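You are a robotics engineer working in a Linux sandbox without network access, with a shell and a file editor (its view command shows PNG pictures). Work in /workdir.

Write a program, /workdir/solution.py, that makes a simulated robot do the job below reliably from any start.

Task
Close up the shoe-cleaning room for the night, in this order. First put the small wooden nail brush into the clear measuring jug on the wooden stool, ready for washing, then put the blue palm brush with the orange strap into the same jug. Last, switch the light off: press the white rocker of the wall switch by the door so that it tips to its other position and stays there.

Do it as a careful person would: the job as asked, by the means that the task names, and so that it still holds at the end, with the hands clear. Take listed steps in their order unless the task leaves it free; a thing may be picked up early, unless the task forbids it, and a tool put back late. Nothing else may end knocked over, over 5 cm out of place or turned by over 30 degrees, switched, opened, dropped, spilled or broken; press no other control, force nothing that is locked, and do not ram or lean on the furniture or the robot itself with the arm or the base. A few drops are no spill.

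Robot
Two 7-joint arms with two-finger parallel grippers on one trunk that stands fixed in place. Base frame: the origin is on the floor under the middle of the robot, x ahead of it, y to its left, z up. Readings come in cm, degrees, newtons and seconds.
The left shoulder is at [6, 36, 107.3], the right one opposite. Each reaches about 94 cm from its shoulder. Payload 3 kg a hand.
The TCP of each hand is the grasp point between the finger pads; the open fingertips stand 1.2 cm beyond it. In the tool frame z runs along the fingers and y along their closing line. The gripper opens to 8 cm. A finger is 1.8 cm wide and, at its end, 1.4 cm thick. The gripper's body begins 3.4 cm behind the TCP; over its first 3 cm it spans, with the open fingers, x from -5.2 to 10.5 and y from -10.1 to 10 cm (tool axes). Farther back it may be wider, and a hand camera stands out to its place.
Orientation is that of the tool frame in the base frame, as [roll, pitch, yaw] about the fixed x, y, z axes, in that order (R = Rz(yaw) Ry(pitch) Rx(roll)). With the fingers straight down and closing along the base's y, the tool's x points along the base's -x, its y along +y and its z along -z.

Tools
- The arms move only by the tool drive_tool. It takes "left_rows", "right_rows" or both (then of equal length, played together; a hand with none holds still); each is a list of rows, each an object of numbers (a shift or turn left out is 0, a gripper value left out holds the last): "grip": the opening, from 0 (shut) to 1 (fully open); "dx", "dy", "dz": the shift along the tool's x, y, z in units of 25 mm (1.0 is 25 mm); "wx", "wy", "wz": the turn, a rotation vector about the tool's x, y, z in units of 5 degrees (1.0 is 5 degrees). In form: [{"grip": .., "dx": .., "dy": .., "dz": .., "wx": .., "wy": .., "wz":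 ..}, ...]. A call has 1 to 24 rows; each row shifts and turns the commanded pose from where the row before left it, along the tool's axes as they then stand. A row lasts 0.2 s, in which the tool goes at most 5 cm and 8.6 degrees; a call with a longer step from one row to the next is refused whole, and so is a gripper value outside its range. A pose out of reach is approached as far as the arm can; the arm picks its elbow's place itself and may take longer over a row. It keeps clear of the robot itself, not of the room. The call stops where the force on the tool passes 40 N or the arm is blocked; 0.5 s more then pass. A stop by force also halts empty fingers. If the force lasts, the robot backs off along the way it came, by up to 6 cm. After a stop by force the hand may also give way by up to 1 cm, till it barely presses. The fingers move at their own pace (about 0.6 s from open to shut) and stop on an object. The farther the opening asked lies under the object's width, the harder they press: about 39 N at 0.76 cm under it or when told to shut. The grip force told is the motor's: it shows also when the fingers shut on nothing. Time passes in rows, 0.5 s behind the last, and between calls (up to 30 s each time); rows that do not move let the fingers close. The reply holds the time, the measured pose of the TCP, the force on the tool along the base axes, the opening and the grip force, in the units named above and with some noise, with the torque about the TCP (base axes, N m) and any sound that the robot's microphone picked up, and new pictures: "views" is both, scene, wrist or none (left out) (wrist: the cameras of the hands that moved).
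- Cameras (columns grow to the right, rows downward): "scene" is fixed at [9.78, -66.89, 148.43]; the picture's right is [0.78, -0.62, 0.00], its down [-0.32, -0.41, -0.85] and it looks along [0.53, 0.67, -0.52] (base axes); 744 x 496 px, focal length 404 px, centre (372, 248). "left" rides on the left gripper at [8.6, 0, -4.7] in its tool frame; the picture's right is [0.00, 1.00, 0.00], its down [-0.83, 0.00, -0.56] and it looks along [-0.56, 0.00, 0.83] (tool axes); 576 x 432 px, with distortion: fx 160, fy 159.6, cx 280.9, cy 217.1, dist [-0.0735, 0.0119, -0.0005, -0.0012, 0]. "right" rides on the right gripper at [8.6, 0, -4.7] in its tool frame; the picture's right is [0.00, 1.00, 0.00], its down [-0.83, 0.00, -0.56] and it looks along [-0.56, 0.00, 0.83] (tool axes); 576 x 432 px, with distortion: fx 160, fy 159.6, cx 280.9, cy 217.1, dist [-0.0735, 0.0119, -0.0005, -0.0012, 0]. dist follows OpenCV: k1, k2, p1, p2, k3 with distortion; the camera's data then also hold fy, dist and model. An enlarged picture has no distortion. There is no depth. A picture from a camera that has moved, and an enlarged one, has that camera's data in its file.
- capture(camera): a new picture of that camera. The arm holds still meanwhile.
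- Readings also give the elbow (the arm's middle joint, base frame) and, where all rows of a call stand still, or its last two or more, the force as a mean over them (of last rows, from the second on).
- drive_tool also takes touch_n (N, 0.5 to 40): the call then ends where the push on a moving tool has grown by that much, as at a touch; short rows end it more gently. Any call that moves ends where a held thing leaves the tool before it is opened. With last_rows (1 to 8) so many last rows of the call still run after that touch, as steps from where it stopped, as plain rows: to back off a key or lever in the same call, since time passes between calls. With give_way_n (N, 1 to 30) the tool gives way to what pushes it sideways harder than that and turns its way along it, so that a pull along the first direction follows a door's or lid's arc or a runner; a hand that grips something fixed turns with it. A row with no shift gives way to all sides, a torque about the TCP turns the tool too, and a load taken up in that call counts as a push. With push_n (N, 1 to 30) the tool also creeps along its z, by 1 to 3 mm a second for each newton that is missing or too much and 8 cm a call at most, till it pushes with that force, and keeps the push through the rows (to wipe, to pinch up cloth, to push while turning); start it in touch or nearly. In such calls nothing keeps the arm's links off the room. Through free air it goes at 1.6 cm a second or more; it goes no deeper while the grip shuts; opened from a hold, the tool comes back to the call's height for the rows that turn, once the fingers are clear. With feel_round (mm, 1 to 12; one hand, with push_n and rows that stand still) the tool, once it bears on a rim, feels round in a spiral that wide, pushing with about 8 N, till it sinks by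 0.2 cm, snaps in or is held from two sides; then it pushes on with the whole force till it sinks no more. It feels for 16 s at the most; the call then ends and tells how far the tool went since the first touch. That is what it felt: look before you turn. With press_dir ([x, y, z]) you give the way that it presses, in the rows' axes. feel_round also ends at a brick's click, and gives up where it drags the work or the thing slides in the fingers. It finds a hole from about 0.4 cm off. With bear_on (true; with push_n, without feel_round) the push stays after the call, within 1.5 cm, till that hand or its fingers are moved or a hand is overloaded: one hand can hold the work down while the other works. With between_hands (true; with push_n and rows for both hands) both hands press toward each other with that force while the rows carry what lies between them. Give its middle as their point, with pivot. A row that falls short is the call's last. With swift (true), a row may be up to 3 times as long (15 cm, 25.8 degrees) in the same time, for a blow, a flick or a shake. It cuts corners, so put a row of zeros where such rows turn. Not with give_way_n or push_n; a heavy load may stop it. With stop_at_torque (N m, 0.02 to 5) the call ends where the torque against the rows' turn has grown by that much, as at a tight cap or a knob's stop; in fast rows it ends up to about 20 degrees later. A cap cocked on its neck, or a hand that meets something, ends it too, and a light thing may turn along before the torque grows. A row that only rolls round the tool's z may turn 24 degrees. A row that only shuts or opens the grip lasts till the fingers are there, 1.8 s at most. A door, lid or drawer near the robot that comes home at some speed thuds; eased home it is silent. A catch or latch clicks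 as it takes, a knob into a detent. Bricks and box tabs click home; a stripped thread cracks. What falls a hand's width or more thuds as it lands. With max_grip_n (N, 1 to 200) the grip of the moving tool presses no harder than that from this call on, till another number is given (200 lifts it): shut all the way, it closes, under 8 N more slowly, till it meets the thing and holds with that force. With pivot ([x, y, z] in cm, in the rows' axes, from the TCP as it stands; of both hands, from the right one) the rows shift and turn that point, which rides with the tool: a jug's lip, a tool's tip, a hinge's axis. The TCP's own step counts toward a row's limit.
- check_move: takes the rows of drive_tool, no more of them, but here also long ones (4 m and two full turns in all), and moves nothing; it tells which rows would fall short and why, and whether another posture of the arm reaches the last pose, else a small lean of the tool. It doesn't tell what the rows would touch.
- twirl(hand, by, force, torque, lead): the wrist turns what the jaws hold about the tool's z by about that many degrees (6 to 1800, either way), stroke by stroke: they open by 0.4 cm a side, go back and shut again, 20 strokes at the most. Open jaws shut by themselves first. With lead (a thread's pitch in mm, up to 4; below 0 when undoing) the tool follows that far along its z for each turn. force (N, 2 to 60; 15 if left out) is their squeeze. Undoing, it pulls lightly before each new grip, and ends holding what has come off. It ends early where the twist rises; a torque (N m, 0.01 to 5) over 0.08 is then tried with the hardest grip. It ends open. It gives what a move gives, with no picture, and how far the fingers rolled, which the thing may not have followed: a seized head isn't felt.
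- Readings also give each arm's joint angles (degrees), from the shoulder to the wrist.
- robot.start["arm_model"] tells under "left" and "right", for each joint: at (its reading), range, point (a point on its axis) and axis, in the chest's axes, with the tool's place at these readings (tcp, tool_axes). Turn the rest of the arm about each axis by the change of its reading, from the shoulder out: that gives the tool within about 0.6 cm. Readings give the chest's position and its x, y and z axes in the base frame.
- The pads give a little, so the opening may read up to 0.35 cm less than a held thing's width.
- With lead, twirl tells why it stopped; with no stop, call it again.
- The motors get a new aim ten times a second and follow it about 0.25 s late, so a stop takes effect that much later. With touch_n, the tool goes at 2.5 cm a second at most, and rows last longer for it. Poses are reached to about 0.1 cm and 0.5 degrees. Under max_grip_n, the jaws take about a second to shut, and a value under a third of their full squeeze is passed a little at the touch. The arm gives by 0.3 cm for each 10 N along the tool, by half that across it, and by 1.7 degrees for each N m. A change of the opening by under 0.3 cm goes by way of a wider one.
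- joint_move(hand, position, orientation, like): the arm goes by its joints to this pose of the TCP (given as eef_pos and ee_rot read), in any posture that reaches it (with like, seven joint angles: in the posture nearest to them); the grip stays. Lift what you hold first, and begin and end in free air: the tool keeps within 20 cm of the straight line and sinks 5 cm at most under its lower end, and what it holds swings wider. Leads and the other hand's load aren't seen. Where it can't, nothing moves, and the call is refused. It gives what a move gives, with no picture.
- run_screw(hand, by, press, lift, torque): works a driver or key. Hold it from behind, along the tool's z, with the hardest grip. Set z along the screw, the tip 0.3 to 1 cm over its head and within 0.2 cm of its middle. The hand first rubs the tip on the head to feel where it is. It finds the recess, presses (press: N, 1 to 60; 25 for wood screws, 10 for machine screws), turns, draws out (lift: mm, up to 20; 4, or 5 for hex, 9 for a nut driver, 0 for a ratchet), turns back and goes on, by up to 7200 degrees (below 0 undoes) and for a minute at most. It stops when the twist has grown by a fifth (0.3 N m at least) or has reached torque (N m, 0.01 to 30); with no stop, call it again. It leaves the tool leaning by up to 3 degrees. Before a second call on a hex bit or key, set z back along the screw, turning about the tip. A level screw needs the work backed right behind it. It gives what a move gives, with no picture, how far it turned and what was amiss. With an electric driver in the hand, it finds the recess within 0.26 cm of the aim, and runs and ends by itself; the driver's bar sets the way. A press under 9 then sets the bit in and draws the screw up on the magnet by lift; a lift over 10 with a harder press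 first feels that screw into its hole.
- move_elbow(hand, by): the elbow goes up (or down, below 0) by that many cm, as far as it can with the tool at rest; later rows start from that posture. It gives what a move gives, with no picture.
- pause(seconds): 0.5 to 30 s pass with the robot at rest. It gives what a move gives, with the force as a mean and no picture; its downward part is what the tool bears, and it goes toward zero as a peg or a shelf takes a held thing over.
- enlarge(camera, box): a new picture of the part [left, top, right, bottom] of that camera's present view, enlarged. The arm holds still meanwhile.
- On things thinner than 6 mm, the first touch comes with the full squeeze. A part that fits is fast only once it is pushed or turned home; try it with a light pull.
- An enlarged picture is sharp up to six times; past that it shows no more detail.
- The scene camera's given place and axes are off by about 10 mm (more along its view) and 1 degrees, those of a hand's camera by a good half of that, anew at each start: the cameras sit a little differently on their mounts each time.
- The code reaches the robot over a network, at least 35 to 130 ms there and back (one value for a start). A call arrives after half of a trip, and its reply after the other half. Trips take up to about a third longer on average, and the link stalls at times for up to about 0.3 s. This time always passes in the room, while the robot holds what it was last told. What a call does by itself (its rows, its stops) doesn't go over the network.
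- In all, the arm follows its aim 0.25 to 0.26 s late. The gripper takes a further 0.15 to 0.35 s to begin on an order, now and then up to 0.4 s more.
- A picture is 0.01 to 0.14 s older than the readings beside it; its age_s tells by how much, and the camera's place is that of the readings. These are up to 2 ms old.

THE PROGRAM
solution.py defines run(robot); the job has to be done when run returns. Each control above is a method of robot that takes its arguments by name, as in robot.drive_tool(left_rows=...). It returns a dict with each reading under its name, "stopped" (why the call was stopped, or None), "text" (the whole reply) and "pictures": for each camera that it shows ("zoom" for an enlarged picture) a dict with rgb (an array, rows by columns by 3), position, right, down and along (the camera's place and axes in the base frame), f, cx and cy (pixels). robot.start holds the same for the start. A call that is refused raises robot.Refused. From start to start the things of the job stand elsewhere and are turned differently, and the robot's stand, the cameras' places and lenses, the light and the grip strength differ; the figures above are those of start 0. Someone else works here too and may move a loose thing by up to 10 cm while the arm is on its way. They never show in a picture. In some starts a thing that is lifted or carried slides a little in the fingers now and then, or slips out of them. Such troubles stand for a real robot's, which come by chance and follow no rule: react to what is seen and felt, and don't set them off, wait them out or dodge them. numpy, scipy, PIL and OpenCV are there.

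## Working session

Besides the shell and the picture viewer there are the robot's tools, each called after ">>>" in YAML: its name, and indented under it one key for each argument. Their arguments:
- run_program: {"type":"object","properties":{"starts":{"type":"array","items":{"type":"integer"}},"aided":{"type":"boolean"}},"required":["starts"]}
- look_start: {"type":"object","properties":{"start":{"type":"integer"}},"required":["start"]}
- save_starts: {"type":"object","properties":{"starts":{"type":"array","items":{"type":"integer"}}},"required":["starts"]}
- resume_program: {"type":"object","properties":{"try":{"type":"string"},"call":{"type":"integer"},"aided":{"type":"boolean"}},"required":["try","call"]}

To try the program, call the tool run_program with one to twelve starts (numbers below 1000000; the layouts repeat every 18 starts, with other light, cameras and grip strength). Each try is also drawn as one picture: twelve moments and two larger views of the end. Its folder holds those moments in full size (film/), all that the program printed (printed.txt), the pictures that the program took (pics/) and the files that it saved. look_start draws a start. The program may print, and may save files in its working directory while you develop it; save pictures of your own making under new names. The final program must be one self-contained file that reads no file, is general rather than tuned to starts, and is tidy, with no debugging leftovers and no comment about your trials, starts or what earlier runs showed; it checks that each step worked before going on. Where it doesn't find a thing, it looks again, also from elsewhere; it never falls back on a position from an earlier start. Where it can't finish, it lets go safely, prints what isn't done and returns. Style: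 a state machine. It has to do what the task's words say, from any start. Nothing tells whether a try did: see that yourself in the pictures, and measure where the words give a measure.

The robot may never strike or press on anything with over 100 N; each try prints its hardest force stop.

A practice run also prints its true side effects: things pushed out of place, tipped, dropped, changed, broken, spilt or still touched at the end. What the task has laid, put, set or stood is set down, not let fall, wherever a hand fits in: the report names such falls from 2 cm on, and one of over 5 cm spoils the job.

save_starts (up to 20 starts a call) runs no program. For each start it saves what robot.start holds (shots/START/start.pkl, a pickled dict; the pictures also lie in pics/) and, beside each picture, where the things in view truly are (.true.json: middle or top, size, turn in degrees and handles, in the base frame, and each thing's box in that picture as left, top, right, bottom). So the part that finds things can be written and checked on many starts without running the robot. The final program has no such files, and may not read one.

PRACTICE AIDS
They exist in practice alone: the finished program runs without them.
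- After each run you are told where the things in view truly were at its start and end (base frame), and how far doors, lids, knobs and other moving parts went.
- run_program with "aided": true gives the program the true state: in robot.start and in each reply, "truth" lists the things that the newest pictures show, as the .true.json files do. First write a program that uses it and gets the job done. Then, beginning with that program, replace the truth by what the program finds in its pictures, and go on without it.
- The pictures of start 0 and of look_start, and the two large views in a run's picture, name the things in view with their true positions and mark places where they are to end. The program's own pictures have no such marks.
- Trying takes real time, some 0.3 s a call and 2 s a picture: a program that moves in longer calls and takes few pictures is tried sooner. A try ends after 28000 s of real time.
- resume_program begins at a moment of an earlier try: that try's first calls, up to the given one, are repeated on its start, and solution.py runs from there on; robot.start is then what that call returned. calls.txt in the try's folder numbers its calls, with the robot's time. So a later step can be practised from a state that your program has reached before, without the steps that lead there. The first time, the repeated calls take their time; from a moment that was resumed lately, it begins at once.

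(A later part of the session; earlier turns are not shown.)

```bash
cd /workdir; cat src/40_brush.py src/50_switch.py
```

```text
# ---------------------------------------------------------------- the brushes
# A brush's frame lies in the middle of its coloured back: x along it, z away from the bristles.

OUTLINE_SIDES = 36
# How far a brush may be shifted along and turned about three axes from where it is expected.
UNMOVED = np.array([0.12, 0.12, 0.12, 0.02, 0.02, 0.02])
LYING_FLAT = np.array([4.0, 4.0, 0.1, 0.02, 0.02, 3.0])
PROPPED_UP = np.array([4.0, 4.0, 1.0, 0.3, 0.3, 3.0])
BETWEEN_FINGERS = np.array([0.7, 0.15, 0.4, 0.08, 0.25, 0.12])
CHANGE_DOUBT = 6.0


class Brush:
    """The make of a brush: a rounded back of one colour, with bristles under it."""

    def __init__(self, name, half, roundness, below, above, mask, fringe):
        self.name = name
        self.half = np.array(half)
        self.roundness = roundness
        self.mask, self.fringe = mask, fringe  # its pixels in a view, and by how many they fall short of its edge
        self.rests = (  # the ways it can lie: roll, height of the back, freedom and doubt
            (0.0, below, LYING_FLAT, 0.0), (np.pi, above, LYING_FLAT, 4.0),
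            (np.pi / 2, half[1], LYING_FLAT, 3.0), (0.0, below + 1.0, PROPPED_UP, 20.0))
        bearing = np.linspace(0, 2 * np.pi, 24, endpoint=False)
        circle = np.column_stack([np.cos(bearing), np.sin(bearing)])
        plan = self.half[:2] * np.sign(circle) * np.abs(circle) ** (2 - 2 / roundness[0])
        self.body = np.vstack([np.insert(size * plan, 2, z, axis=1)
                               for size, z in ((0.9, above), (1.0, 0.0), (0.92, -below))])

    def support(self, directions):
        """How far the back reaches in these directions of its own frame."""
        plan, side = self.roundness
        x, y, z = np.moveaxis(np.abs(directions) * self.half + 1e-9, -1, 0)
        return ((x ** plan + y ** plan) ** (side / plan) + z ** side) ** (1 / side)

    def footprint(self, pose):
        """The level frame in the middle of the box round the brush at this pose, and the box's far corner."""
        axes = turn("z", heading(pose))
        points = place(pose, self.body) @ axes
        low, high = points.min(axis=0), points.max(axis=0)
        return make_pose(axes @ (low + high) / 2, axes), (high - low) / 2

    def distance(self, points, pose):
        """Signed distance from points to the box round the brush and all under it."""
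        frame, corner = self.footprint(pose)
        return box_distance(place(np.linalg.inv(frame), points), (*-corner[:2], -100.0), corner)


def opened(mask, radius):
    return cv2.morphologyEx(mask.astype(np.uint8), cv2.MORPH_OPEN, disc(radius))


def pale_wood(view):
    """Yellower than the stool without being redder, as shade on the stool is, and not dim beside its like."""
    red, yellow = view.hues()
    vivid = cv2.dilate(((red > 0.3) | (red < -0.4)).astype(np.uint8), disc(3)) > 0
    wood = opened((yellow - 1.5 * np.maximum(red, 0) > 0.11) & (red > -0.13) & ~vivid, 2)
    strength = wood * yellow * cv2.GaussianBlur(view.rgb[..., 1].astype(np.float32), (0, 0), 0.8)
    strongest = cv2.dilate(cv2.GaussianBlur(strength, (0, 0), 2), np.ones((41, 41), np.uint8))
    return opened(strength > 0.45 * strongest + 1e-3, 2)


def blue_plastic(view):
    red, yellow = view.hues()
    return opened((yellow < -0.38) & (red < -0.3), 1)


NAIL_BRUSH = Brush("nail brush", (4.77, 1.93, 1.15), (1.32, 1.28), 2.5, 0.9, pale_wood, 0.4)
PALM_BRUSH = Brush("palm brush", (4.13, 2.53, 1.3), (1.42, 1.65), 1.76, 1.1, blue_plastic, 1.0)


def outline_planes(brush, view, mask, centre):
    """Planes through the camera that touch the brush's outline near a point.

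    Each row holds a normal, an offset and how far off the plane may be.
    """
    pose = view.pose()
    depth = (centre - pose[:3, 3]) @ pose[:3, 2]
    if depth < 3.0:
        return np.zeros((0, 5))
    pixel, scale = view.project(centre), view.focal[0] / depth
    reach = view.project(centre + (brush.half[0] + 3.0) * unit(corners((-1, -1, -1), (1, 1, 1))))
    radius = np.linalg.norm(reach - pixel, axis=1).max()
    found = []
    for blob in blobs(mask):
        points = cv2.findNonZero(blob.astype(np.uint8))[:, 0]
        if len(points) < 0.4 * scale ** 2:
            break
        if np.linalg.norm(points - pixel, axis=1).min() < brush.half[0] * scale:
            found.append(points[np.linalg.norm(points - pixel, axis=1) < radius])
    if not found:
        return np.zeros((0, 5))
    hull = cv2.convexHull(np.vstack(found))[:, 0].astype(float)
    bearing = np.linspace(0, 2 * np.pi, OUTLINE_SIDES, endpoint=False)
    outward = np.column_stack([np.cos(bearing), np.sin(bearing)])
    touch = hull[(hull @ outward.T).argmax(axis=0)]
    normals = np.column_stack([outward * view.focal, -np.sum(outward * (touch - view.centre), axis=1) - brush.fringe])
    normals = unit(normals[view.inside(touch, 3)]) @ pose[:3, :3].T
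    return np.column_stack([normals, normals @ pose[:3, 3], np.full(len(normals), 0.08 + 0.0015 * depth)])


def overhang(brush, pose, planes):
    """How far a brush at this pose sticks out through each plane, against what is allowed."""
    reach = planes[:, :3] @ pose[:3, 3] + brush.support(planes[:, :3] @ pose[:3, :3])
    return (reach - planes[:, 3]) / planes[:, 4]


class Guess(NamedTuple):
    """A pose that a brush may have, how far it may be off along and about three axes, and how unlikely it is."""
    pose: np.ndarray
    freedom: np.ndarray
    doubt: float


def fit_brush(brush, views, masks, guesses, axes=np.eye(3), unclear=np.zeros(3)):
    """The pose near one of the guesses that fits the outlines best, and the share of one outline that it fits.

    The outlines are left out where they face the unclear direction.
    """
    def moved(guess, change):
        return make_pose(guess.pose[:3, 3] + axes @ change[:3],
                         Rotation.from_rotvec(axes @ change[3:]).as_matrix() @ guess.pose[:3, :3])

    def solve(guess, change, patience):
        def residuals(change):
            misses = overhang(brush, moved(guess, change), planes)
            limit = patience * np.where(misses > 0, 1.2, 3.0)  # what sticks out may merely be hidden
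            return np.append(misses / np.hypot(1, misses / limit), change / guess.freedom)

        fit = least_squares(residuals, change, x_scale=[1, 1, 1, 0.3, 0.3, 0.3], ftol=1e-4, max_nfev=30)
        return fit.cost + guess.doubt, guess, fit.x

    best = guesses[0].pose
    fits = fresh = [(0.0, guess, np.zeros(6)) for guess in guesses]
    for patience in (3.0, 1.0):
        outlines = [outline_planes(brush, view, mask, best[:3, 3]) for view, mask in zip(views, masks)]
        planes = np.vstack(outlines)
        planes = planes[planes[:, :3] @ unclear < 0.35]
        if len(planes) < OUTLINE_SIDES / 3:
            return best, 0.0
        fits = sorted((solve(guess, change, patience) for _, guess, change in fits), key=lambda fit: fit[0])
        best = moved(*fits[0][1:])
        if DEBUG: LAST[:] = [(f[0] - f[1].doubt, f[1], moved(*f[1:])) for f in fits]
        fits = fits[:5] + fresh[:2]
    return best, max(np.sum(np.abs(overhang(brush, best, planes)) < 2) for planes in outlines) / OUTLINE_SIDES


def find_brush(brush, views, stool, rise=0.0):
    """The pose of the brush as it lies on the stool, or on something that much higher; or None."""
    masks = [brush.mask(view) for view in views]
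    grid = level_grid(stool.low - 3, stool.high + 3, stool.height + rise + 2.0, 0.5)
    votes = sum(cv2.blur(read(mask.astype(np.float32), view.project(grid)), (11, 11))
                for view, mask in zip(views, masks)) * (stool.inset(grid) > 0)
    for _ in range(3):
        if votes.max() < 0.2:
            break
        spot = grid[np.unravel_index(votes.argmax(), votes.shape)]
        guesses = [Guess(make_pose(spot + (height - 2.0) * UP, turn("z", yaw) @ turn("x", roll)), freedom, doubt)
                   for roll, height, freedom, doubt in brush.rests for yaw in np.radians([0, 60, 120])]
        pose, share = fit_brush(brush, views, masks, guesses)
        if DEBUG: LOG.append(('find', brush.name, rise, round(votes.max(), 2), round(share, 2), pose[:3, 3].round(1), pose[2, 2].round(2)))
        if share > 0.7 and stool.inset(pose[:3, 3]) > -1.0 and -1.5 < pose[2, 3] - spot[2] < 4.0:
            return pose
        votes[np.linalg.norm(grid - spot, axis=-1) < 6.0] = 0.0
    return None


def refind_brush(brush, views, last):
    """The pose of a brush that lies where it was last seen or close to it, or None."""
    guesses = [Guess(last, UNMOVED, 0.0), Guess(last, LYING_FLAT, CHANGE_DOUBT)]
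    pose, share = fit_brush(brush, views, [brush.mask(view) for view in views], guesses)
    if DEBUG: LOG.append(('refind', brush.name, round(share, 2), np.round(gap(pose, last), 2)))
    return pose if share > 0.5 and gap(pose, last)[0] < 1.0 else None


def find_held_brush(brush, views, tool, held):
    """The pose in the tool's frame of a brush that may have slid between the fingers, or None."""
    guesses = [Guess(tool @ held, UNMOVED, 0.0)] + [
        Guess(tool @ make_pose((0, 0, 0), turn("y", swing)) @ held, BETWEEN_FINGERS, CHANGE_DOUBT + 3 * abs(swing))
        for swing in (0.0, -0.7, 0.7)]
    pose, share = fit_brush(brush, views, [brush.mask(view) for view in views], guesses, tool[:3, :3], -tool[:3, 2])
    if DEBUG: LOG.append(('held', brush.name, round(share, 2), np.round(gap(pose, tool @ held), 2)))
    return np.linalg.inv(tool) @ pose if share > 0.4 and gap(pose, tool)[0] < brush.half[0] + 1.0 else None


def shows_in_jug(brush, views, jug):
    """The most cubic centimetres of the jug's inside at which two views both show the brush's colour."""
    inside = np.concatenate([level_grid((-5, -5), (5.1, 5.1), height, 0.5) for height in np.arange(1, 13, 0.5)])
    hollow = np.hypot(inside[..., 0], inside[..., 1]) < jug_radius(inside[..., 2]) - 0.7
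    votes = [read(brush.mask(view), view.project(place(jug, inside))) * hollow for view in views]
    if DEBUG: LOG.append(('injug', brush.name, [int(v.sum() / 8) for v in votes], int((sum(votes) >= 2).sum() / 8)))
    return np.sum(sum(votes) >= 2) / 8


# ---------------------------------------------------------------- the switch
# Its place is the middle of the rocker's crease. The wall faces the robot.

ROCKER_HALF_WIDTH, ROCKER_HALF_HEIGHT, ROCKER_RISE = 2.2, 2.8, 0.7
WALL_PATCH = ((-60.0, 90.0), (40.0, 150.0))  # the stretch of y and z in which a switch can be reached


def brightness(rgb):
    return np.log(rgb.astype(np.float32).mean(axis=-1) + 4.0)


def find_switch(views, nearest):
    """The place at which all views show an even, light rectangle in a darker frame, and how clearly."""
    step = 0.25
    grid = np.roll(level_grid(*WALL_PATCH, 0.0, step), 1, axis=-1)
    wide, tall = round(ROCKER_HALF_WIDTH / step), round(ROCKER_HALF_HEIGHT / step)
    best = (None, -np.inf)
    for depth in np.arange(nearest, ARMS_REACH[1][0], 0.75):
        grid[..., 0] = depth
        score = 0.0
        for view in views:
            light = brightness(view.sample(grid))
            steps = []
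            for axis, half, strip in ((0, wide, (2 * tall - 3, 2)), (1, tall, (2, 2 * wide - 3))):
                smooth = cv2.blur(light, strip)
                steps += [np.roll(smooth, side * (half - 2), axis) - np.roll(smooth, side * (half + 3), axis)
                          for side in (-1, 1)]
            steps = np.tanh(np.array(steps) / 0.5)
            score = score + (steps.min(axis=0) + steps.mean(axis=0)) / (2 * len(views))
        if score.max() > best[1]:
            best = (grid[np.unravel_index(score.argmax(), score.shape)].copy(), score.max())
    return best


def fit_rocker(views, guess):
    """From views at a slant: the switch's place, the half that stands out (1 is the upper), and the fit."""
    lights = [cv2.GaussianBlur(brightness(view.rgb), (0, 0), 1.0) for view in views]
    heights = np.linspace(-0.9, 0.9, 16) * ROCKER_HALF_HEIGHT
    widths = np.linspace(-0.8, 0.8, 4) * ROCKER_HALF_WIDTH

    def scores(places, proud, blur):
        total = 0.0
        for view, light in zip(views, lights):
            far = np.sign(guess[1] - view.pose()[1, 3])
            edge = np.array([(far * ROCKER_HALF_WIDTH, z, far, 0) for z in heights]
                            + [(y, end * ROCKER_HALF_HEIGHT, 0, end) for y in widths for end in (-1, 1)])
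            rise = ROCKER_RISE * np.maximum(proud * edge[:, 1], 0) / ROCKER_HALF_HEIGHT
            inner, outer = (read(light, view.project(
                places[:, None] + np.column_stack([-rise, edge[:, :2] + side * blur * edge[:, 2:]])))
                for side in (-1, 1))
            total = total + np.tanh((inner - outer) / 0.5).mean(axis=1) / len(views)
        return total

    fits = []
    for proud in (1, -1):
        best = guess
        for blur, span in ((0.4, 2.0), (0.15, 0.5), (0.06, 0.2)):
            places = best + list(itertools.product(np.linspace(-span, span, 15), repeat=3))
            score = scores(places, proud, blur)
            best = places[score.argmax()]
        fits.append((best, proud, score.max()))
    return max(fits, key=lambda fit: fit[2])
```

```bash
cd /workdir; cat src/60_arm.py src/70_plan.py
```

```text
# ---------------------------------------------------------------- the robot

FULL_OPENING = 8.0
WRIST_BACK, WRIST_ASIDE, WRIST_RADIUS = 20.7, 8.8, 6.5
UPPER_ARM, FOREARM = 32.7, 39.3


class Arm:
    """One arm with its gripper."""

    def __init__(self, robot, name):
        self.robot, self.name = robot, name
        self.readings = robot.start
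        self.shoulder = np.add(robot.start["chest position"], robot.start["arm_model"][name]["point"][0])
        self.side = np.sign(self.shoulder[1])
        self.aim = self.pose()

    def reading(self, name):
        return self.readings[f"{self.name}_{name}"]

    def pose(self):
        return make_pose(self.reading("eef_pos"),
                         Rotation.from_euler("xyz", self.reading("ee_rot"), degrees=True).as_matrix())

    def holding(self):
        return 1.5 < self.reading("width") < FULL_OPENING - 1.0 and self.reading("grip_force") > 5.0

    def easy_yaw(self, positions):
        """The yaw of the hand at which its last joint stands in the middle of its range."""
        x, y, _ = np.moveaxis(positions - self.shoulder, -1, 0)
        return np.arctan2(y, x) - self.side * np.pi / 4

    def twist(self, poses):
        """How far the hand is turned from its easy yaw."""
        spin = poses[..., :3, :3] @ FINGERS_DOWN
        yaw = np.arctan2(spin[..., 1, 0] - spin[..., 0, 1], spin[..., 0, 0] + spin[..., 1, 1])
        return (yaw - self.easy_yaw(poses[..., :3, 3]) + np.pi) % (2 * np.pi) - np.pi

    def strain(self, poses):
        """A cost that grows as the arm nears the ends of its joints; zero where it is at ease."""
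        fingers = poses[..., :3, 2]
        flange = poses[..., :3, 3] - WRIST_BACK * fingers - self.shoulder
        lean = np.arctan2(np.sum(fingers[..., :2] * unit(flange[..., :2]), axis=-1), -fingers[..., 2])
        out = np.linalg.norm(flange[..., :2], axis=-1) - WRIST_ASIDE * np.cos(lean)
        up = flange[..., 2] - WRIST_ASIDE * np.sin(lean)
        span = np.hypot(out, up)
        bend = np.arccos(np.minimum((span ** 2 + FOREARM ** 2 - UPPER_ARM ** 2) / (2 * span * FOREARM), 1.0))
        backward = np.degrees(bend + lean - np.arctan2(up, out))
        return excess(span, 66, 3) + excess(backward, 93, 15) + excess(np.degrees(np.abs(self.twist(poses))), 110, 25)

    def rows(self, path):
        rows = []
        for start, end in zip([self.aim, *path], path):
            step = np.linalg.inv(start) @ end
            values = np.append(step[:3, 3] / 2.5, Rotation.from_matrix(step[:3, :3]).as_rotvec(degrees=True) / 5)
            rows.append(dict(zip(("dx", "dy", "dz", "wx", "wy", "wz"), values.tolist())))
        return rows

    def can_follow(self, waypoints):
        reply = self.robot.check_move(**{f"{self.name}_rows": self.rows(waypoints)})
        if DEBUG: LOG.append(('check', self.name, reply["text"][:250]))
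        return "fall short" not in reply["text"]

    def drive(self, rows, **options):
        self.readings = self.robot.drive_tool(**{f"{self.name}_rows": rows}, **options)

    def try_move(self, waypoints, step=4.0, **options):
        """Go through the waypoints in straight lines; tells whether the hand got there unhindered."""
        path = [pose for start, end in zip([self.aim, *waypoints], waypoints) if max(gap(start, end)) > 1e-3
                for pose in between(start, end, step, 7.0)]
        for first in range(0, len(path), 24):
            part = path[first:first + 24]
            self.drive(self.rows(part), **options)
            distance, angle = gap(self.pose(), part[-1])
            if self.readings["stopped"] or distance > 1.0 or angle > np.radians(4):
                self.aim = self.pose()
                return False
            self.aim = part[-1]
        return True

    def move(self, waypoints, step=4.0, **options):
        if not self.try_move(waypoints, step, **options):
            raise Trouble(f"the {self.name} hand did not get there: {self.readings['stopped'] or 'out of reach'}")

    def set_opening(self, opening):
        self.drive([{"grip": min(opening / FULL_OPENING, 1.0)}])


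class Eyes:
    """The scene camera and the cameras on the hands."""

    def __init__(self, robot, arms):
        self.robot = robot
        self.arms = {arm.name: arm for arm in arms}
        self.wide = {name: View(Camera(), robot.start["pictures"][name]) for name in ("scene", *self.arms)}
        self.mounts = {arm.name: np.linalg.inv(arm.pose()) @ self.wide[arm.name].told for arm in arms}

    def look(self, points, names=None):
        """Enlarged pictures round these points, from those of the cameras that face them."""
        views = []
        for name in names or self.wide:
            wide = self.wide[name]
            if name in self.arms:
                wide.told = self.arms[name].pose() @ self.mounts[name]
            pixels = np.clip(wide.project(points), 0, wide.size)
            low, high = pixels.min(axis=0), pixels.max(axis=0)
            if np.all(high - low > 4):
                half = wide.size / 2 * max(1 / 6, *((high - low) / wide.size))
                middle = np.clip((low + high) / 2, half, wide.size - half)
                reply = self.robot.enlarge(camera=name, box=[int(edge) for edge in (*middle - half, *middle + half)])
                views.append(View(wide.camera, reply["pictures"]["zoom"]))
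        return views

    def light_level(self):
        return self.robot.capture(camera="scene")["pictures"]["scene"]["rgb"].mean()


# ---------------------------------------------------------------- room for the hand

PLATFORM = ((-60.0, -50.0, 0.0), (17.0, 50.0, 74.0))  # the robot's own table, with all under it
WALL_BEHIND_ROCKER, DOOR_FRAME_DEPTH, DOOR_FRAME_ASIDE = 1.3, 2.5, 8.0
RELEASE_OPENING = 0.7
PUSH_RUN_UP, PUSH_LENGTH = 1.3, 5.0


def surface(low, high):
    """Points about a centimetre apart on the faces of a box."""
    points = np.array(list(itertools.product(
        *(np.linspace(a, b, int(np.ceil((b - a) / 1.2)) + 1) for a, b in zip(low, high)))))
    return points[box_distance(points, low, high) > -1e-6]


HAND_BODY = np.vstack([surface(*box) for box in (
    ((-1.9, -10.15, -4.5), (1.9, 10.15, -3.4)),  # front of the gripper
    ((-2.8, -10.3, -11.0), (2.8, 10.3, -5.5)),  # its back
    ((-5.25, -1.6, -8.2), (-3.0, 1.6, -4.5)),  # box on its side
    ((7.5, -1.3, -8.4), (11.0, 1.3, -4.8)),  # camera
    ((3.0, -0.8, -10.0), (7.5, 0.8, -6.5)),  # camera's stalk
    ((-4.4, -9.0, -15.2), (4.4, 9.0, -11.2)),  # flange
)])
WRIST_RING = np.array([(WRIST_ASIDE * np.cos(a), WRIST_ASIDE * np.sin(a), -WRIST_BACK)
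                       for a in np.radians(range(0, 360, 30))])


def hand_points(opening):
    fingers = [(x, side * (opening / 2 + outer * np.interp(z, (-2.3, 1.2), (2.6, 1.45))), z)
               for x in (-1.0, 1.0) for side in (-1, 1) for outer in (0, 1) for z in np.linspace(-3.4, 1.2, 10)]
    return np.vstack([fingers, HAND_BODY])


OPEN_HAND = hand_points(FULL_OPENING)


class Room:
    """Where things were last seen."""

    def __init__(self):
        self.stool = self.switch = self.proud_half = self.jug = None
        self.lying = {}

    def fixed_clearance(self, poses, points):
        """How far these points of the tool, and the wrist, stay from the wall and the robot's table."""
        def wall_distance(spots):
            frame = DOOR_FRAME_DEPTH * (spots[..., 1] < self.switch[1] - DOOR_FRAME_ASIDE)
            return self.switch[0] + WALL_BEHIND_ROCKER - frame - spots[..., 0]

        spots = place(poses, points)
        wrist = wall_distance(poses[..., :3, 3] - WRIST_BACK * poses[..., :3, 2]) - WRIST_RADIUS
        return np.minimum(np.minimum(wall_distance(spots), box_distance(spots, *PLATFORM)).min(axis=-1), wrist)

    def crowding(self, poses, points, brush, from_above=True):
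        """A cost for the hand coming close to anything but this brush at these poses."""
        spots = place(poses, points)
        clearances = [self.fixed_clearance(poses, points), jug_distance(spots, self.jug, from_above).min(axis=-1),
                      jug_distance(place(poses, WRIST_RING), self.jug).min(axis=-1) - WRIST_RADIUS]
        clearances += [other.distance(spots, pose).min(axis=-1) + 1.0
                       for other, pose in self.lying.items() if other is not brush]
        return sum(excess(-room, -3.0, 1.0) + excess(-room, -1.0, 0.2) for room in clearances)

    def raised(self, pose, points):
        """The pose, lifted where need be till these points of the tool pass over the jug."""
        lowest = place(pose, points)[:, 2].min()
        return shifted(pose, max(self.stool.height + JUG_HEIGHT + 3.0 - lowest, 0.0) * UP)

    def route(self, arm, start, goal, points):
        """Waypoints over the jug to the goal, or to over it. The hand turns upright, well over the stool."""
        start, goal = self.raised(start, points), self.raised(goal, points)
        distance, angle = gap(start, goal)
        if distance < 5.0 and angle < np.radians(12):
            return [start, goal]
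        ends = []
        for pose in (start, goal):
            spot = pose[:3, 3].copy()
            spot[:2] = np.clip(spot[:2], self.stool.low + 9.0, self.stool.high - 9.0)
            spot[0] = np.clip(spot[0], PLATFORM[1][0] + 14.0, self.switch[0] - 14.0)
            out = spot[:2] - arm.shoulder[:2]
            spot[:2] = arm.shoulder[:2] + unit(out) * np.clip(np.linalg.norm(out), 30.0, 68.0)
            ends.append(np.append(spot, arm.easy_yaw(pose[:3, 3]) + arm.twist(pose)))
        upright = [self.raised(make_pose(spot, turn("z", yaw) @ FINGERS_DOWN), points)
                   for *spot, yaw in np.linspace(*ends, 3)]
        return [start, make_pose(upright[0][:3, 3], start[:3, :3]), *upright,
                make_pose(upright[-1][:3, 3], goal[:3, :3]), goal]


class Plan(NamedTuple):
    """A pose of one hand, with its opening and the pose that the brush has in it."""
    cost: float
    arm: Arm
    pose: np.ndarray
    opening: float
    held: np.ndarray


class Push(NamedTuple):
    """A pose of one open hand, and the shift with which it pushes from there."""
    cost: float
    arm: Arm
    pose: np.ndarray
    shift: np.ndarray


def plan_grasps(room, arms, brush, pose):
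    """Ways to take a brush that lies at this pose across its back, the best first.

    Where the jug or the wall is in the way, the hand leans along the brush, takes it toward one
    end, and comes a little askew.
    """
    frame, corner = brush.footprint(pose)
    opening = min(2 * corner[1] + 2.8, FULL_OPENING)
    points = hand_points(opening)
    flip, pitch, end, skew, roll = np.transpose(list(itertools.product(
        (0, 1), np.linspace(-2 / 3, 1, 6), np.linspace(-1, 1, 5), np.linspace(-1, 1, 5), (-1, 0, 1))))
    level = frame[:3, :3] @ turn("z", np.pi * flip) @ FINGERS_DOWN
    axes = (turn("z", np.radians(20) * skew) @ level
            @ turn("x", np.radians(8) * roll) @ turn("y", np.radians(45) * pitch))
    spots = frame[:3, 3] + (corner[0] - 2.0) * end[:, None] * level[:, :, 0]
    spots[:, 2] = np.maximum(pose[2, 3] - 0.1, room.stool.height + 0.5 - (axes[:, 2] @ points.T).min(axis=1))
    poses = make_pose(spots, axes)
    held = np.linalg.inv(poses) @ pose
    cost = (1.5 * pitch ** 2 + 1.5 * end ** 2 + 2.5 * skew ** 2 + 1.5 * roll ** 2
            + excess(spots[:, 2] - pose[2, 3], 0.4, 0.3) + room.crowding(poses, points, brush)
            + excess(-brush.distance(place(poses, points), pose).min(axis=1), -0.6, 0.2))
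    over_jug = room.jug[:3, 3] + JUG_HEIGHT * UP
    plans = []
    for arm in arms:
        release = make_pose(over_jug, turn("z", arm.easy_yaw(over_jug)) @ FINGERS_DOWN)
        travel = np.linalg.norm(pose[:3, 3] - arm.shoulder) / 100 + np.abs(arm.twist(poses)) / 10
        total = cost + arm.strain(poses) + min(arm.strain(release), 8.0) / 2 + travel
        plans += [Plan(total[k], arm, poses[k], opening, held[k]) for k in np.flatnonzero(total < 30)]
    return sorted(plans, key=lambda plan: plan.cost)


def plan_releases(room, arm, brush, held, width, start):
    """Ways to hold the brush as deep in the jug as the fingers go, the best first."""
    load = place(held, brush.body)
    points = np.vstack([load, hand_points(width + RELEASE_OPENING)])
    near = points[points[:, 2] > -9.0]
    heights = JUG_HEIGHT + np.arange(-3.0, 4.0, 0.25)
    yaws = make_pose(room.jug[:3, 3], turn("z", arm.easy_yaw(room.jug[:3, 3]) + np.radians(range(-150, 151, 15))))
    plans = []
    for pitch, roll in itertools.product((-20, -10, 0, 10, 20), (-8, 0, 8)):
        axes = FINGERS_DOWN @ turn("x", np.radians(roll)) @ turn("y", np.radians(pitch))
        hanging = load @ axes.T
        middle = (hanging.min(axis=0) + hanging.max(axis=0)) / 2
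        poses = make_pose([(*-share * middle[:2], height) for share in (1.0, 0.8, 0.6) for height in heights], axes)
        depth = JUG_HEIGHT - poses[:, 2, 3] - hanging[:, 2].min()
        cost = (excess(-mouth_distance(place(poses, near)).min(axis=1), -0.75, 0.2) + excess(-depth, -2.0, 0.5)
                + excess(-mouth_distance(place(poses, load)).min(axis=1), -1.2, 0.4)
                - 0.5 * depth + (pitch / 15) ** 2 + (roll / 8) ** 2)
        poses = yaws @ poses[cost.argmin()]
        total = (cost.min() + arm.strain(poses) + excess(-room.fixed_clearance(poses, points), -3.0, 0.5)
                 + 0.5 * np.abs(arm.twist(poses) - arm.twist(start)))
        plans += [Plan(total[k], arm, poses[k], width + RELEASE_OPENING, held) for k in np.flatnonzero(total < 20)]
    return sorted(plans, key=lambda plan: plan.cost)


def plan_pushes(room, arms, brush, pose):
    """Ways to push a brush along or across itself with one finger, to where it can be taken; the best first."""
    def clearance(at):
        body = place(at, brush.body)
        return min([jug_distance(body, room.jug, from_above=False).min()] + [
            other.distance(body, lies).min() for other, lies in room.lying.items() if other is not brush])

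    frame, corner = brush.footprint(pose)
    yaw, pitch, side = np.transpose(list(itertools.product(range(0, 360, 15), range(-30, 46, 15), (-1, 1))))
    axes = frame[:3, :3] @ turn("z", np.radians(yaw)) @ FINGERS_DOWN @ turn("y", np.radians(pitch))
    finger = axes[:, :, 1] * side[:, None] * (FULL_OPENING / 2 + 0.7) + 0.5 * axes[:, :, 2]
    pushes = []
    for axis, sign in itertools.product((0, 1), (-1, 1)):
        way = sign * frame[:3, axis]
        end = shifted(pose, PUSH_LENGTH * way)
        if (min(clearance(at) for at in between(pose, end, 1.0, 7.0)) < min(clearance(pose), 0.5) - 0.4
                or room.stool.inset(end[:3, 3]) < min(room.stool.inset(pose[:3, 3]) - 0.5, 6.0)):
            continue
        gain = min([grasp.cost for grasp in plan_grasps(room, arms, brush, end)[:1]] + [30.0])
        spots = frame[:3, 3] - (corner[axis] + 1.0 + PUSH_RUN_UP) * way - finger
        spots[:, 2] = frame[2, 3] - corner[2] + 0.8 - (axes[:, 2] @ OPEN_HAND.T).min(axis=1)
        poses, shift = make_pose(spots, axes), (PUSH_RUN_UP + PUSH_LENGTH) * way
        crowding = [room.crowding(shifted(poses, share * shift), OPEN_HAND, brush, from_above=share == 0)
                    for share in (0, 0.5, 1)]
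        cost = (gain + np.max(crowding, axis=0) + (pitch / 30) ** 2 + excess(spots[:, 2] - frame[2, 3], 0.8, 0.2)
                + excess(-brush.distance(place(poses, OPEN_HAND), pose).min(axis=1), -0.6, 0.2))
        for arm in arms:
            total = cost + np.maximum(arm.strain(poses), arm.strain(shifted(poses, shift)))
            pushes += [Push(total[k], arm, poses[k], shift) for k in np.flatnonzero(total < 60)]
    return sorted(pushes, key=lambda push: push.cost)


def alike(plan, other):
    return plan.arm is other.arm and gap(plan.pose, other.pose)[1] < np.radians(9)


def first_feasible(plans, feasible, tries=40):
    """The first plan that passes the test; those much like one that failed are skipped."""
    failed = []
    for plan in plans:
        if len(failed) == tries:
            break
        if not any(alike(plan, other) for other in failed):
            if feasible(plan):
                return plan
            failed.append(plan)
    return None


def same_plan(plans, old):
    """The plan that stands where an earlier one did, and is not much worse, or None."""
    close = [(gap(plan.pose, old.pose), plan) for plan in plans if plan.arm is old.arm and plan.cost < old.cost + 4.0]
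    close = [(distance + 10 * angle, plan) for (distance, angle), plan in close
             if distance < 1.0 and angle < np.radians(6)]
    return min(close, key=lambda item: item[0])[1] if close else None
```

```bash
cd /workdir; cat src/80_job.py
```

```text
# ---------------------------------------------------------------- the job

BRUSHES = (NAIL_BRUSH, PALM_BRUSH)
MOST_SETBACKS, MOST_STEPS = 14, 160
TOUCH = 3.0
IN_JUG = "in the jug"
REST_PLACE = np.array([42.0, 30.0, 112.0])


def pitched(degrees):
    """The fingers, from straight down, raised toward the wall."""
    return turn("y", -np.radians(degrees)) @ FINGERS_DOWN


def region(centre, half):
    return corners(centre - half, centre + half)


class Job:
    """A state machine: each state is a method that returns the next state, or None at the end."""

    def __init__(self, robot):
        self.arms = [Arm(robot, name) for name in HANDS]
        self.eyes = Eyes(robot, self.arms)
        self.room = Room()
        self.arm = self.arms[1]
        self.brush = self.grasp = self.release = self.held = None
        self.in_jug = set()
        self.balked = []  # grasps that the arm could not carry through
        self.lit_level = robot.start["pictures"]["scene"]["rgb"].mean()
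        self.light_off = False

    def run(self):
        state, steps, setbacks = self.survey, 0, 0
        while state is not None:
            steps += 1
            if steps > MOST_STEPS or setbacks > MOST_SETBACKS:
                state = self.give_up
            try:
                state = state()
            except (Trouble, self.eyes.robot.Refused) as trouble:
                print(f"{state.__name__}: {trouble}")
                setbacks += 1
                state = None if state == self.give_up else self.recover
        for brush in BRUSHES:
            if brush not in self.in_jug:
                print(f"Not done: the {brush.name} is not in the jug.")
        print("Done: both brushes are in the jug and the light is off." if self.light_off
              else "Not done: the light is still on.")

    # ------------------------------------------------------------ moving

    def bulk(self, arm):
        """The points of a hand and of what it holds, in the tool's frame."""
        if arm is self.arm and self.held is not None:
            return np.vstack([hand_points(arm.reading("width")), place(self.held, self.brush.body)])
        return OPEN_HAND

    def travel(self, arm, goal, **options):
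        arm.move(self.room.route(arm, arm.aim, goal, self.bulk(arm)), **options)

    def rest(self, arm):
        """Take a hand out of the way, to where its camera overlooks the stool."""
        goal = make_pose(REST_PLACE * (1, arm.side, 1), FINGERS_DOWN)
        if self.room.switch is None:
            arm.move([make_pose(np.maximum(arm.aim[:3, 3], goal[:3, 3] * UP - 15), arm.aim[:3, :3]), goal])
        elif max(gap(arm.aim, goal)) > 0.5:
            self.travel(arm, goal)

    def take_arm(self, arm):
        if arm is not self.arm:
            self.rest(self.arm)
        self.arm = arm

    def reach_over(self, arm, pose, opening):
        self.take_arm(arm)
        self.travel(arm, pose)
        arm.set_opening(opening)

    def let_go(self):
        """Open the fingers by no more than it takes to free them."""
        if self.arm.reading("grip_force") > 5.0:
            opening = min(self.arm.reading("width") + RELEASE_OPENING, FULL_OPENING)
            self.arm.drive([{"grip": opening / FULL_OPENING}, {}, {}, {}])
        self.held = None

    def set_down(self):
        self.travel(self.arm, self.grasp.pose, step=3.0)
        self.arm.try_move([shifted(self.grasp.pose, -0.3 * UP)], 0.4, touch_n=TOUCH)
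        self.let_go()

    # ------------------------------------------------------------ looking

    def stool_views(self, names=None):
        return self.eyes.look(self.room.stool.corners(rise=JUG_HEIGHT, margin=2.0), names)

    def lookouts(self, arm):
        """Two places over the stool from which a hand's camera sees it from different sides."""
        for aside, yaw, pitch in ((10.0, -50, 0), (5.0, 50, 20)):
            yield make_pose(self.room.stool.middle + (0.0, arm.side * aside, 38.0),
                            turn("z", arm.side * np.radians(yaw)) @ FINGERS_DOWN @ turn("y", np.radians(pitch)))

    def search(self, name, finder):
        """Seek a thing on the stool, from where the cameras are and then from elsewhere."""
        found = finder(self.stool_views())
        for arm in self.arms:
            for pose in self.lookouts(arm):
                if found is None:
                    self.take_arm(arm)
                    self.travel(arm, pose)
                    found = finder(self.stool_views())
        if found is None:
            raise Trouble(f"the {name} is not to be seen")
        return found

    def track_jug(self):
        """Look whether the jug has been moved; tells whether it was seen."""
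        stool, last = self.room.stool, self.room.jug
        jug = find_jug(self.eyes.look(region(last[:3, 3] + 7 * UP, (11, 11, 8))), stool, last)
        if jug is None or gap(jug, last)[0] > 2.0:
            jug = find_jug(self.stool_views(), stool, last)
        self.room.jug = last if jug is None else jug
        return jug is not None

    def track_brush(self):
        """Look whether the brush that is to be taken has been moved."""
        last = self.room.lying[self.brush]
        pose = refind_brush(self.brush, self.eyes.look(region(last[:3, 3], (7, 7, 3))), last)
        if pose is None:
            pose = find_brush(self.brush, self.stool_views(), self.room.stool)
        if pose is None:
            raise Trouble(f"the {self.brush.name} is out of sight")
        self.room.lying[self.brush] = pose

    def whereabouts(self, brush, views):
        """The pose of a brush that lies beside the jug or on its rim, IN_JUG, or None."""
        stool, jug = self.room.stool, self.room.jug
        pose = find_brush(brush, views, stool)
        if pose is not None and np.linalg.norm((pose - jug)[:2, 3]) > JUG_FOOT + 1.0:
            return pose
        pose = find_brush(brush, views, stool, JUG_HEIGHT)
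        if pose is not None and jug_distance(pose[:3, 3], jug) < 4.0:
            return pose
        return IN_JUG if brush in self.in_jug or shows_in_jug(brush, views, jug) > 5.0 else None

    # ------------------------------------------------------------ states

    def survey(self):
        """Find the stool, and measure the cameras' mounts on the marks in its top."""
        reach = corners((*ARMS_REACH[0], STOOL_HEIGHT), (*ARMS_REACH[1], STOOL_HEIGHT))
        stool = self.room.stool = find_stool(self.eyes.look(reach, HANDS), STOOL_HEIGHT)
        if stool is None:
            raise Trouble("the stool is not to be seen")
        top = stool.corners(margin=4.0)
        views = self.eyes.look(top, ("right", "left", "scene"))
        for view in views:
            measure_tint(view, stool)
        for arm in self.arms:
            arm.move([make_pose((stool.middle[0], arm.aim[1, 3], 100.0), FINGERS_DOWN)])
            for pose in self.lookouts(arm):
                arm.move([pose])
                views += self.eyes.look(top, [arm.name])
            self.rest(arm)
        if calibrate(views, stool) > 0.2:
            self.room.stool = None
            raise Trouble("the cameras do not agree on the stool")
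        return self.locate_switch

    def locate_switch(self):
        """Find the switch, and with it the wall, and see which half of the rocker stands out."""
        nearest = self.room.stool.high[0] - 2.0
        wall = corners((nearest + 10, *WALL_PATCH[0]), (nearest + 10, *WALL_PATCH[1]))
        self.take_arm(self.arms[1])
        views = []
        for y, z in ((-32, 130), (-12, 118), (-22, 112), (-5, 130), (-40, 118)):
            self.arm.move([make_pose((min(nearest - 15, 50.0), y, z), pitched(45))])
            views = views[-1:] + self.eyes.look(wall, [self.arm.name])
            guess, clarity = find_switch(views, nearest) if len(views) == 2 else (None, 0.0)
            if clarity > 0.55:
                break
        else:
            raise Trouble("the switch is not to be seen")
        views = []
        for aside in (13.0, -13.0):
            self.arm.move([make_pose(guess + (-15.0, aside, 6.0), pitched(45))])
            views += self.eyes.look(region(guess, 6.0), [self.arm.name])
        switch, proud_half, fit = fit_rocker(views, guess)
        if fit < 0.55:
            raise Trouble("the rocker is not to be made out")
        self.room.switch, self.room.proud_half = switch, proud_half
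        return self.take_stock

    def take_stock(self):
        """See where the jug and the brushes are, and choose what is to be done next."""
        room = self.room
        self.rest(self.arm)
        room.jug = self.search("jug", lambda views: find_jug(views, room.stool, room.jug))
        room.lying = {}
        for brush in BRUSHES:
            where = self.search(brush.name, lambda views: self.whereabouts(brush, views))
            if where is IN_JUG:
                self.in_jug.add(brush)
            else:
                self.in_jug.discard(brush)
                room.lying[brush] = where
        self.brush = next(iter(room.lying), None)
        return self.press_switch if self.brush is None else self.approach

    def approach(self):
        """Choose a grasp that an arm can carry through, and go to over it."""
        room = self.room

        def feasible(grasp):
            arm, width = grasp.arm, 2 * self.brush.half[1]
            bulk = np.vstack([hand_points(width), place(grasp.held, self.brush.body)])
            there = room.route(arm, arm.aim, grasp.pose, OPEN_HAND) + [grasp.pose]
            return arm.can_follow(there) and first_feasible(
                plan_releases(room, arm, self.brush, grasp.held, width, grasp.pose),
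                lambda release: arm.can_follow(there + room.route(arm, grasp.pose, release.pose, bulk) + [release.pose]),
                tries=6) is not None

        grasps = sorted(plan_grasps(room, self.arms, self.brush, room.lying[self.brush]),
                        key=lambda grasp: grasp.cost + 4.0 * sum(alike(grasp, other) for other in self.balked))
        self.grasp = first_feasible(grasps, feasible)
        if self.grasp is None:
            return self.push_clear
        self.reach_over(self.grasp.arm, self.grasp.pose, self.grasp.opening)
        return self.close_in

    def push_clear(self):
        """Push a brush that the fingers cannot get round to where there is room for them."""
        room = self.room
        jug, pose = room.jug, room.lying[self.brush]
        push = first_feasible(plan_pushes(room, self.arms, self.brush, pose), lambda push: push.arm.can_follow(
            room.route(push.arm, push.arm.aim, push.pose, OPEN_HAND) + [push.pose, shifted(push.pose, push.shift)]))
        if push is None:
            raise Trouble(f"there is no way to get at the {self.brush.name}")
        self.reach_over(push.arm, push.pose, FULL_OPENING)
        self.track_jug()
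        self.track_brush()
        if max(gap(room.jug, jug)[0], gap(room.lying[self.brush], pose)[0]) > 0.8:
            return self.approach
        self.arm.move([push.pose], 1.0, touch_n=TOUCH)
        self.arm.try_move([shifted(push.pose, push.shift)], 0.4, touch_n=TOUCH)
        self.arm.move([push.pose], 1.0)
        return self.take_stock

    def close_in(self):
        """Come down round the brush in two stages, looking before each whether all is still in place."""
        for rise, step in ((3.5, 1.0), (0.0, 0.4)):
            self.track_jug()
            self.track_brush()
            grasp = same_plan(plan_grasps(self.room, [self.arm], self.brush, self.room.lying[self.brush]), self.grasp)
            if grasp is None:
                return self.approach
            self.grasp = grasp
            above = make_pose((*grasp.pose[:2, 3], self.arm.aim[2, 3]), grasp.pose[:3, :3])
            if not self.arm.try_move([above, shifted(grasp.pose, rise * UP)], step, touch_n=TOUCH):
                self.balked.append(grasp)
                raise Trouble(f"the fingers did not get round the {self.brush.name}: {self.arm.readings['stopped']}")
        return self.pick_up

    def pick_up(self):
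        """Shut the fingers and lift the brush a little."""
        self.arm.set_opening(0.0)
        if self.arm.holding():
            self.held = self.grasp.held
            del self.room.lying[self.brush]
            self.arm.move([shifted(self.arm.aim, 3.0 * UP)], 1.0)
        if not self.arm.holding():
            raise Trouble(f"the {self.brush.name} is not in the fingers")
        return self.carry

    def releases(self):
        return plan_releases(self.room, self.arm, self.brush, self.held, self.arm.reading("width"), self.arm.aim)

    def carry(self):
        """Bring the brush to over the jug."""
        self.release = first_feasible(self.releases(), lambda release: self.arm.can_follow(
            self.room.route(self.arm, self.arm.aim, release.pose, self.bulk(self.arm)) + [release.pose]))
        if self.release is None:
            return self.put_back
        self.travel(self.arm, self.release.pose, step=3.0)
        return self.take_aim

    def take_aim(self):
        """See where the jug is and how the brush lies in the fingers by now."""
        if not self.track_jug():
            for pose in self.lookouts(self.arm):
                self.travel(self.arm, pose, step=3.0)
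                if self.track_jug():
                    return self.carry
            return self.put_back
        tool = self.arm.pose()
        views = self.eyes.look(region((tool @ self.held)[:3, 3], self.brush.half[0] + 1.5))
        held = find_held_brush(self.brush, views, tool, self.held)
        if held is None:
            return self.put_back
        self.held = held
        self.release = same_plan(self.releases(), self.release)
        return self.carry if self.release is None else self.put_in

    def put_in(self):
        """Lower the brush into the jug as far as the fingers go, and let go of it there."""
        arm, goal, jug = self.arm, self.release.pose, self.room.jug
        arm.move([make_pose((*goal[:2, 3], arm.aim[2, 3]), goal[:3, :3])], 1.0)
        if not arm.try_move([goal], 0.4, touch_n=TOUCH) and arm.aim[2, 3] > goal[2, 3] + 1.0:
            raise Trouble(f"the {self.brush.name} did not go in: {arm.readings['stopped']}")
        if self.track_jug() and gap(self.room.jug, jug)[0] > 1.5:
            return self.carry
        self.let_go()
        arm.move([shifted(arm.aim, 4.0 * UP)], 1.0)
        return self.check_jug

    def put_back(self):
        """Set the brush down where it was taken, to take it afresh."""
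        self.set_down()
        self.balked.append(self.grasp)
        raise Trouble(f"the {self.brush.name} could not be brought into the jug as it was held")

    def check_jug(self):
        """Look down into the jug."""
        self.arm.set_opening(FULL_OPENING)
        self.arm.move([shifted(self.arm.aim, 6.0 * UP)])
        views = self.eyes.look(region(self.room.jug[:3, 3] + 6 * UP, 7.0))
        if self.whereabouts(self.brush, views) is IN_JUG:
            self.in_jug.add(self.brush)
        return self.take_stock

    def press_switch(self):
        """Creep onto the half of the rocker that stands out till it clicks, and see the room go dark."""
        self.take_arm(self.arms[1])
        arm, axes = self.arm, pitched(70)
        edge = axes @ (-0.9, 0.0, 1.2)  # the edge of the fingertips that meets the rocker
        flush = make_pose(self.room.switch + self.room.proud_half * 0.7 * ROCKER_HALF_HEIGHT * UP - edge, axes)
        arm.set_opening(0.0)
        arm.move([shifted(flush, (-15.0, 0, 0)), shifted(flush, (-4.0, 0, 0))])
        arm.move([shifted(flush, (-1.3, 0, 0))], 0.3, touch_n=TOUCH)
        for depth in np.arange(-1.2, 0.7, 0.1):
            moved = arm.try_move([shifted(flush, (depth, 0, 0))], touch_n=5.0)
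            if not moved or "click" in str(arm.readings.get("heard")) or arm.reading("wrist_force")[0] < -5.0:
                break
        arm.move([shifted(arm.aim, (-8.0, 0, 0))], 2.0)
        self.rest(arm)
        self.light_off = self.eyes.light_level() < 0.5 * self.lit_level
        if not self.light_off:
            self.room.switch = None
            raise Trouble("the light did not go out")
        return None

    def recover(self):
        """Get clear of whatever is near, and take the job up again where it stands."""
        if self.room.stool is None or self.room.switch is None:
            for arm in self.arms:
                self.rest(arm)
            return self.survey if self.room.stool is None else self.locate_switch
        self.arm.drive([{}])
        if self.held is not None and self.arm.holding():
            return self.carry
        self.let_go()
        return self.take_stock

    def give_up(self):
        """Set down what is held, and draw the hands back."""
        if self.held is not None and self.arm.holding():
            self.set_down()
        self.let_go()
        for arm in self.arms:
            self.rest(arm)
        return None


def run(robot):
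    Job(robot).run()
```

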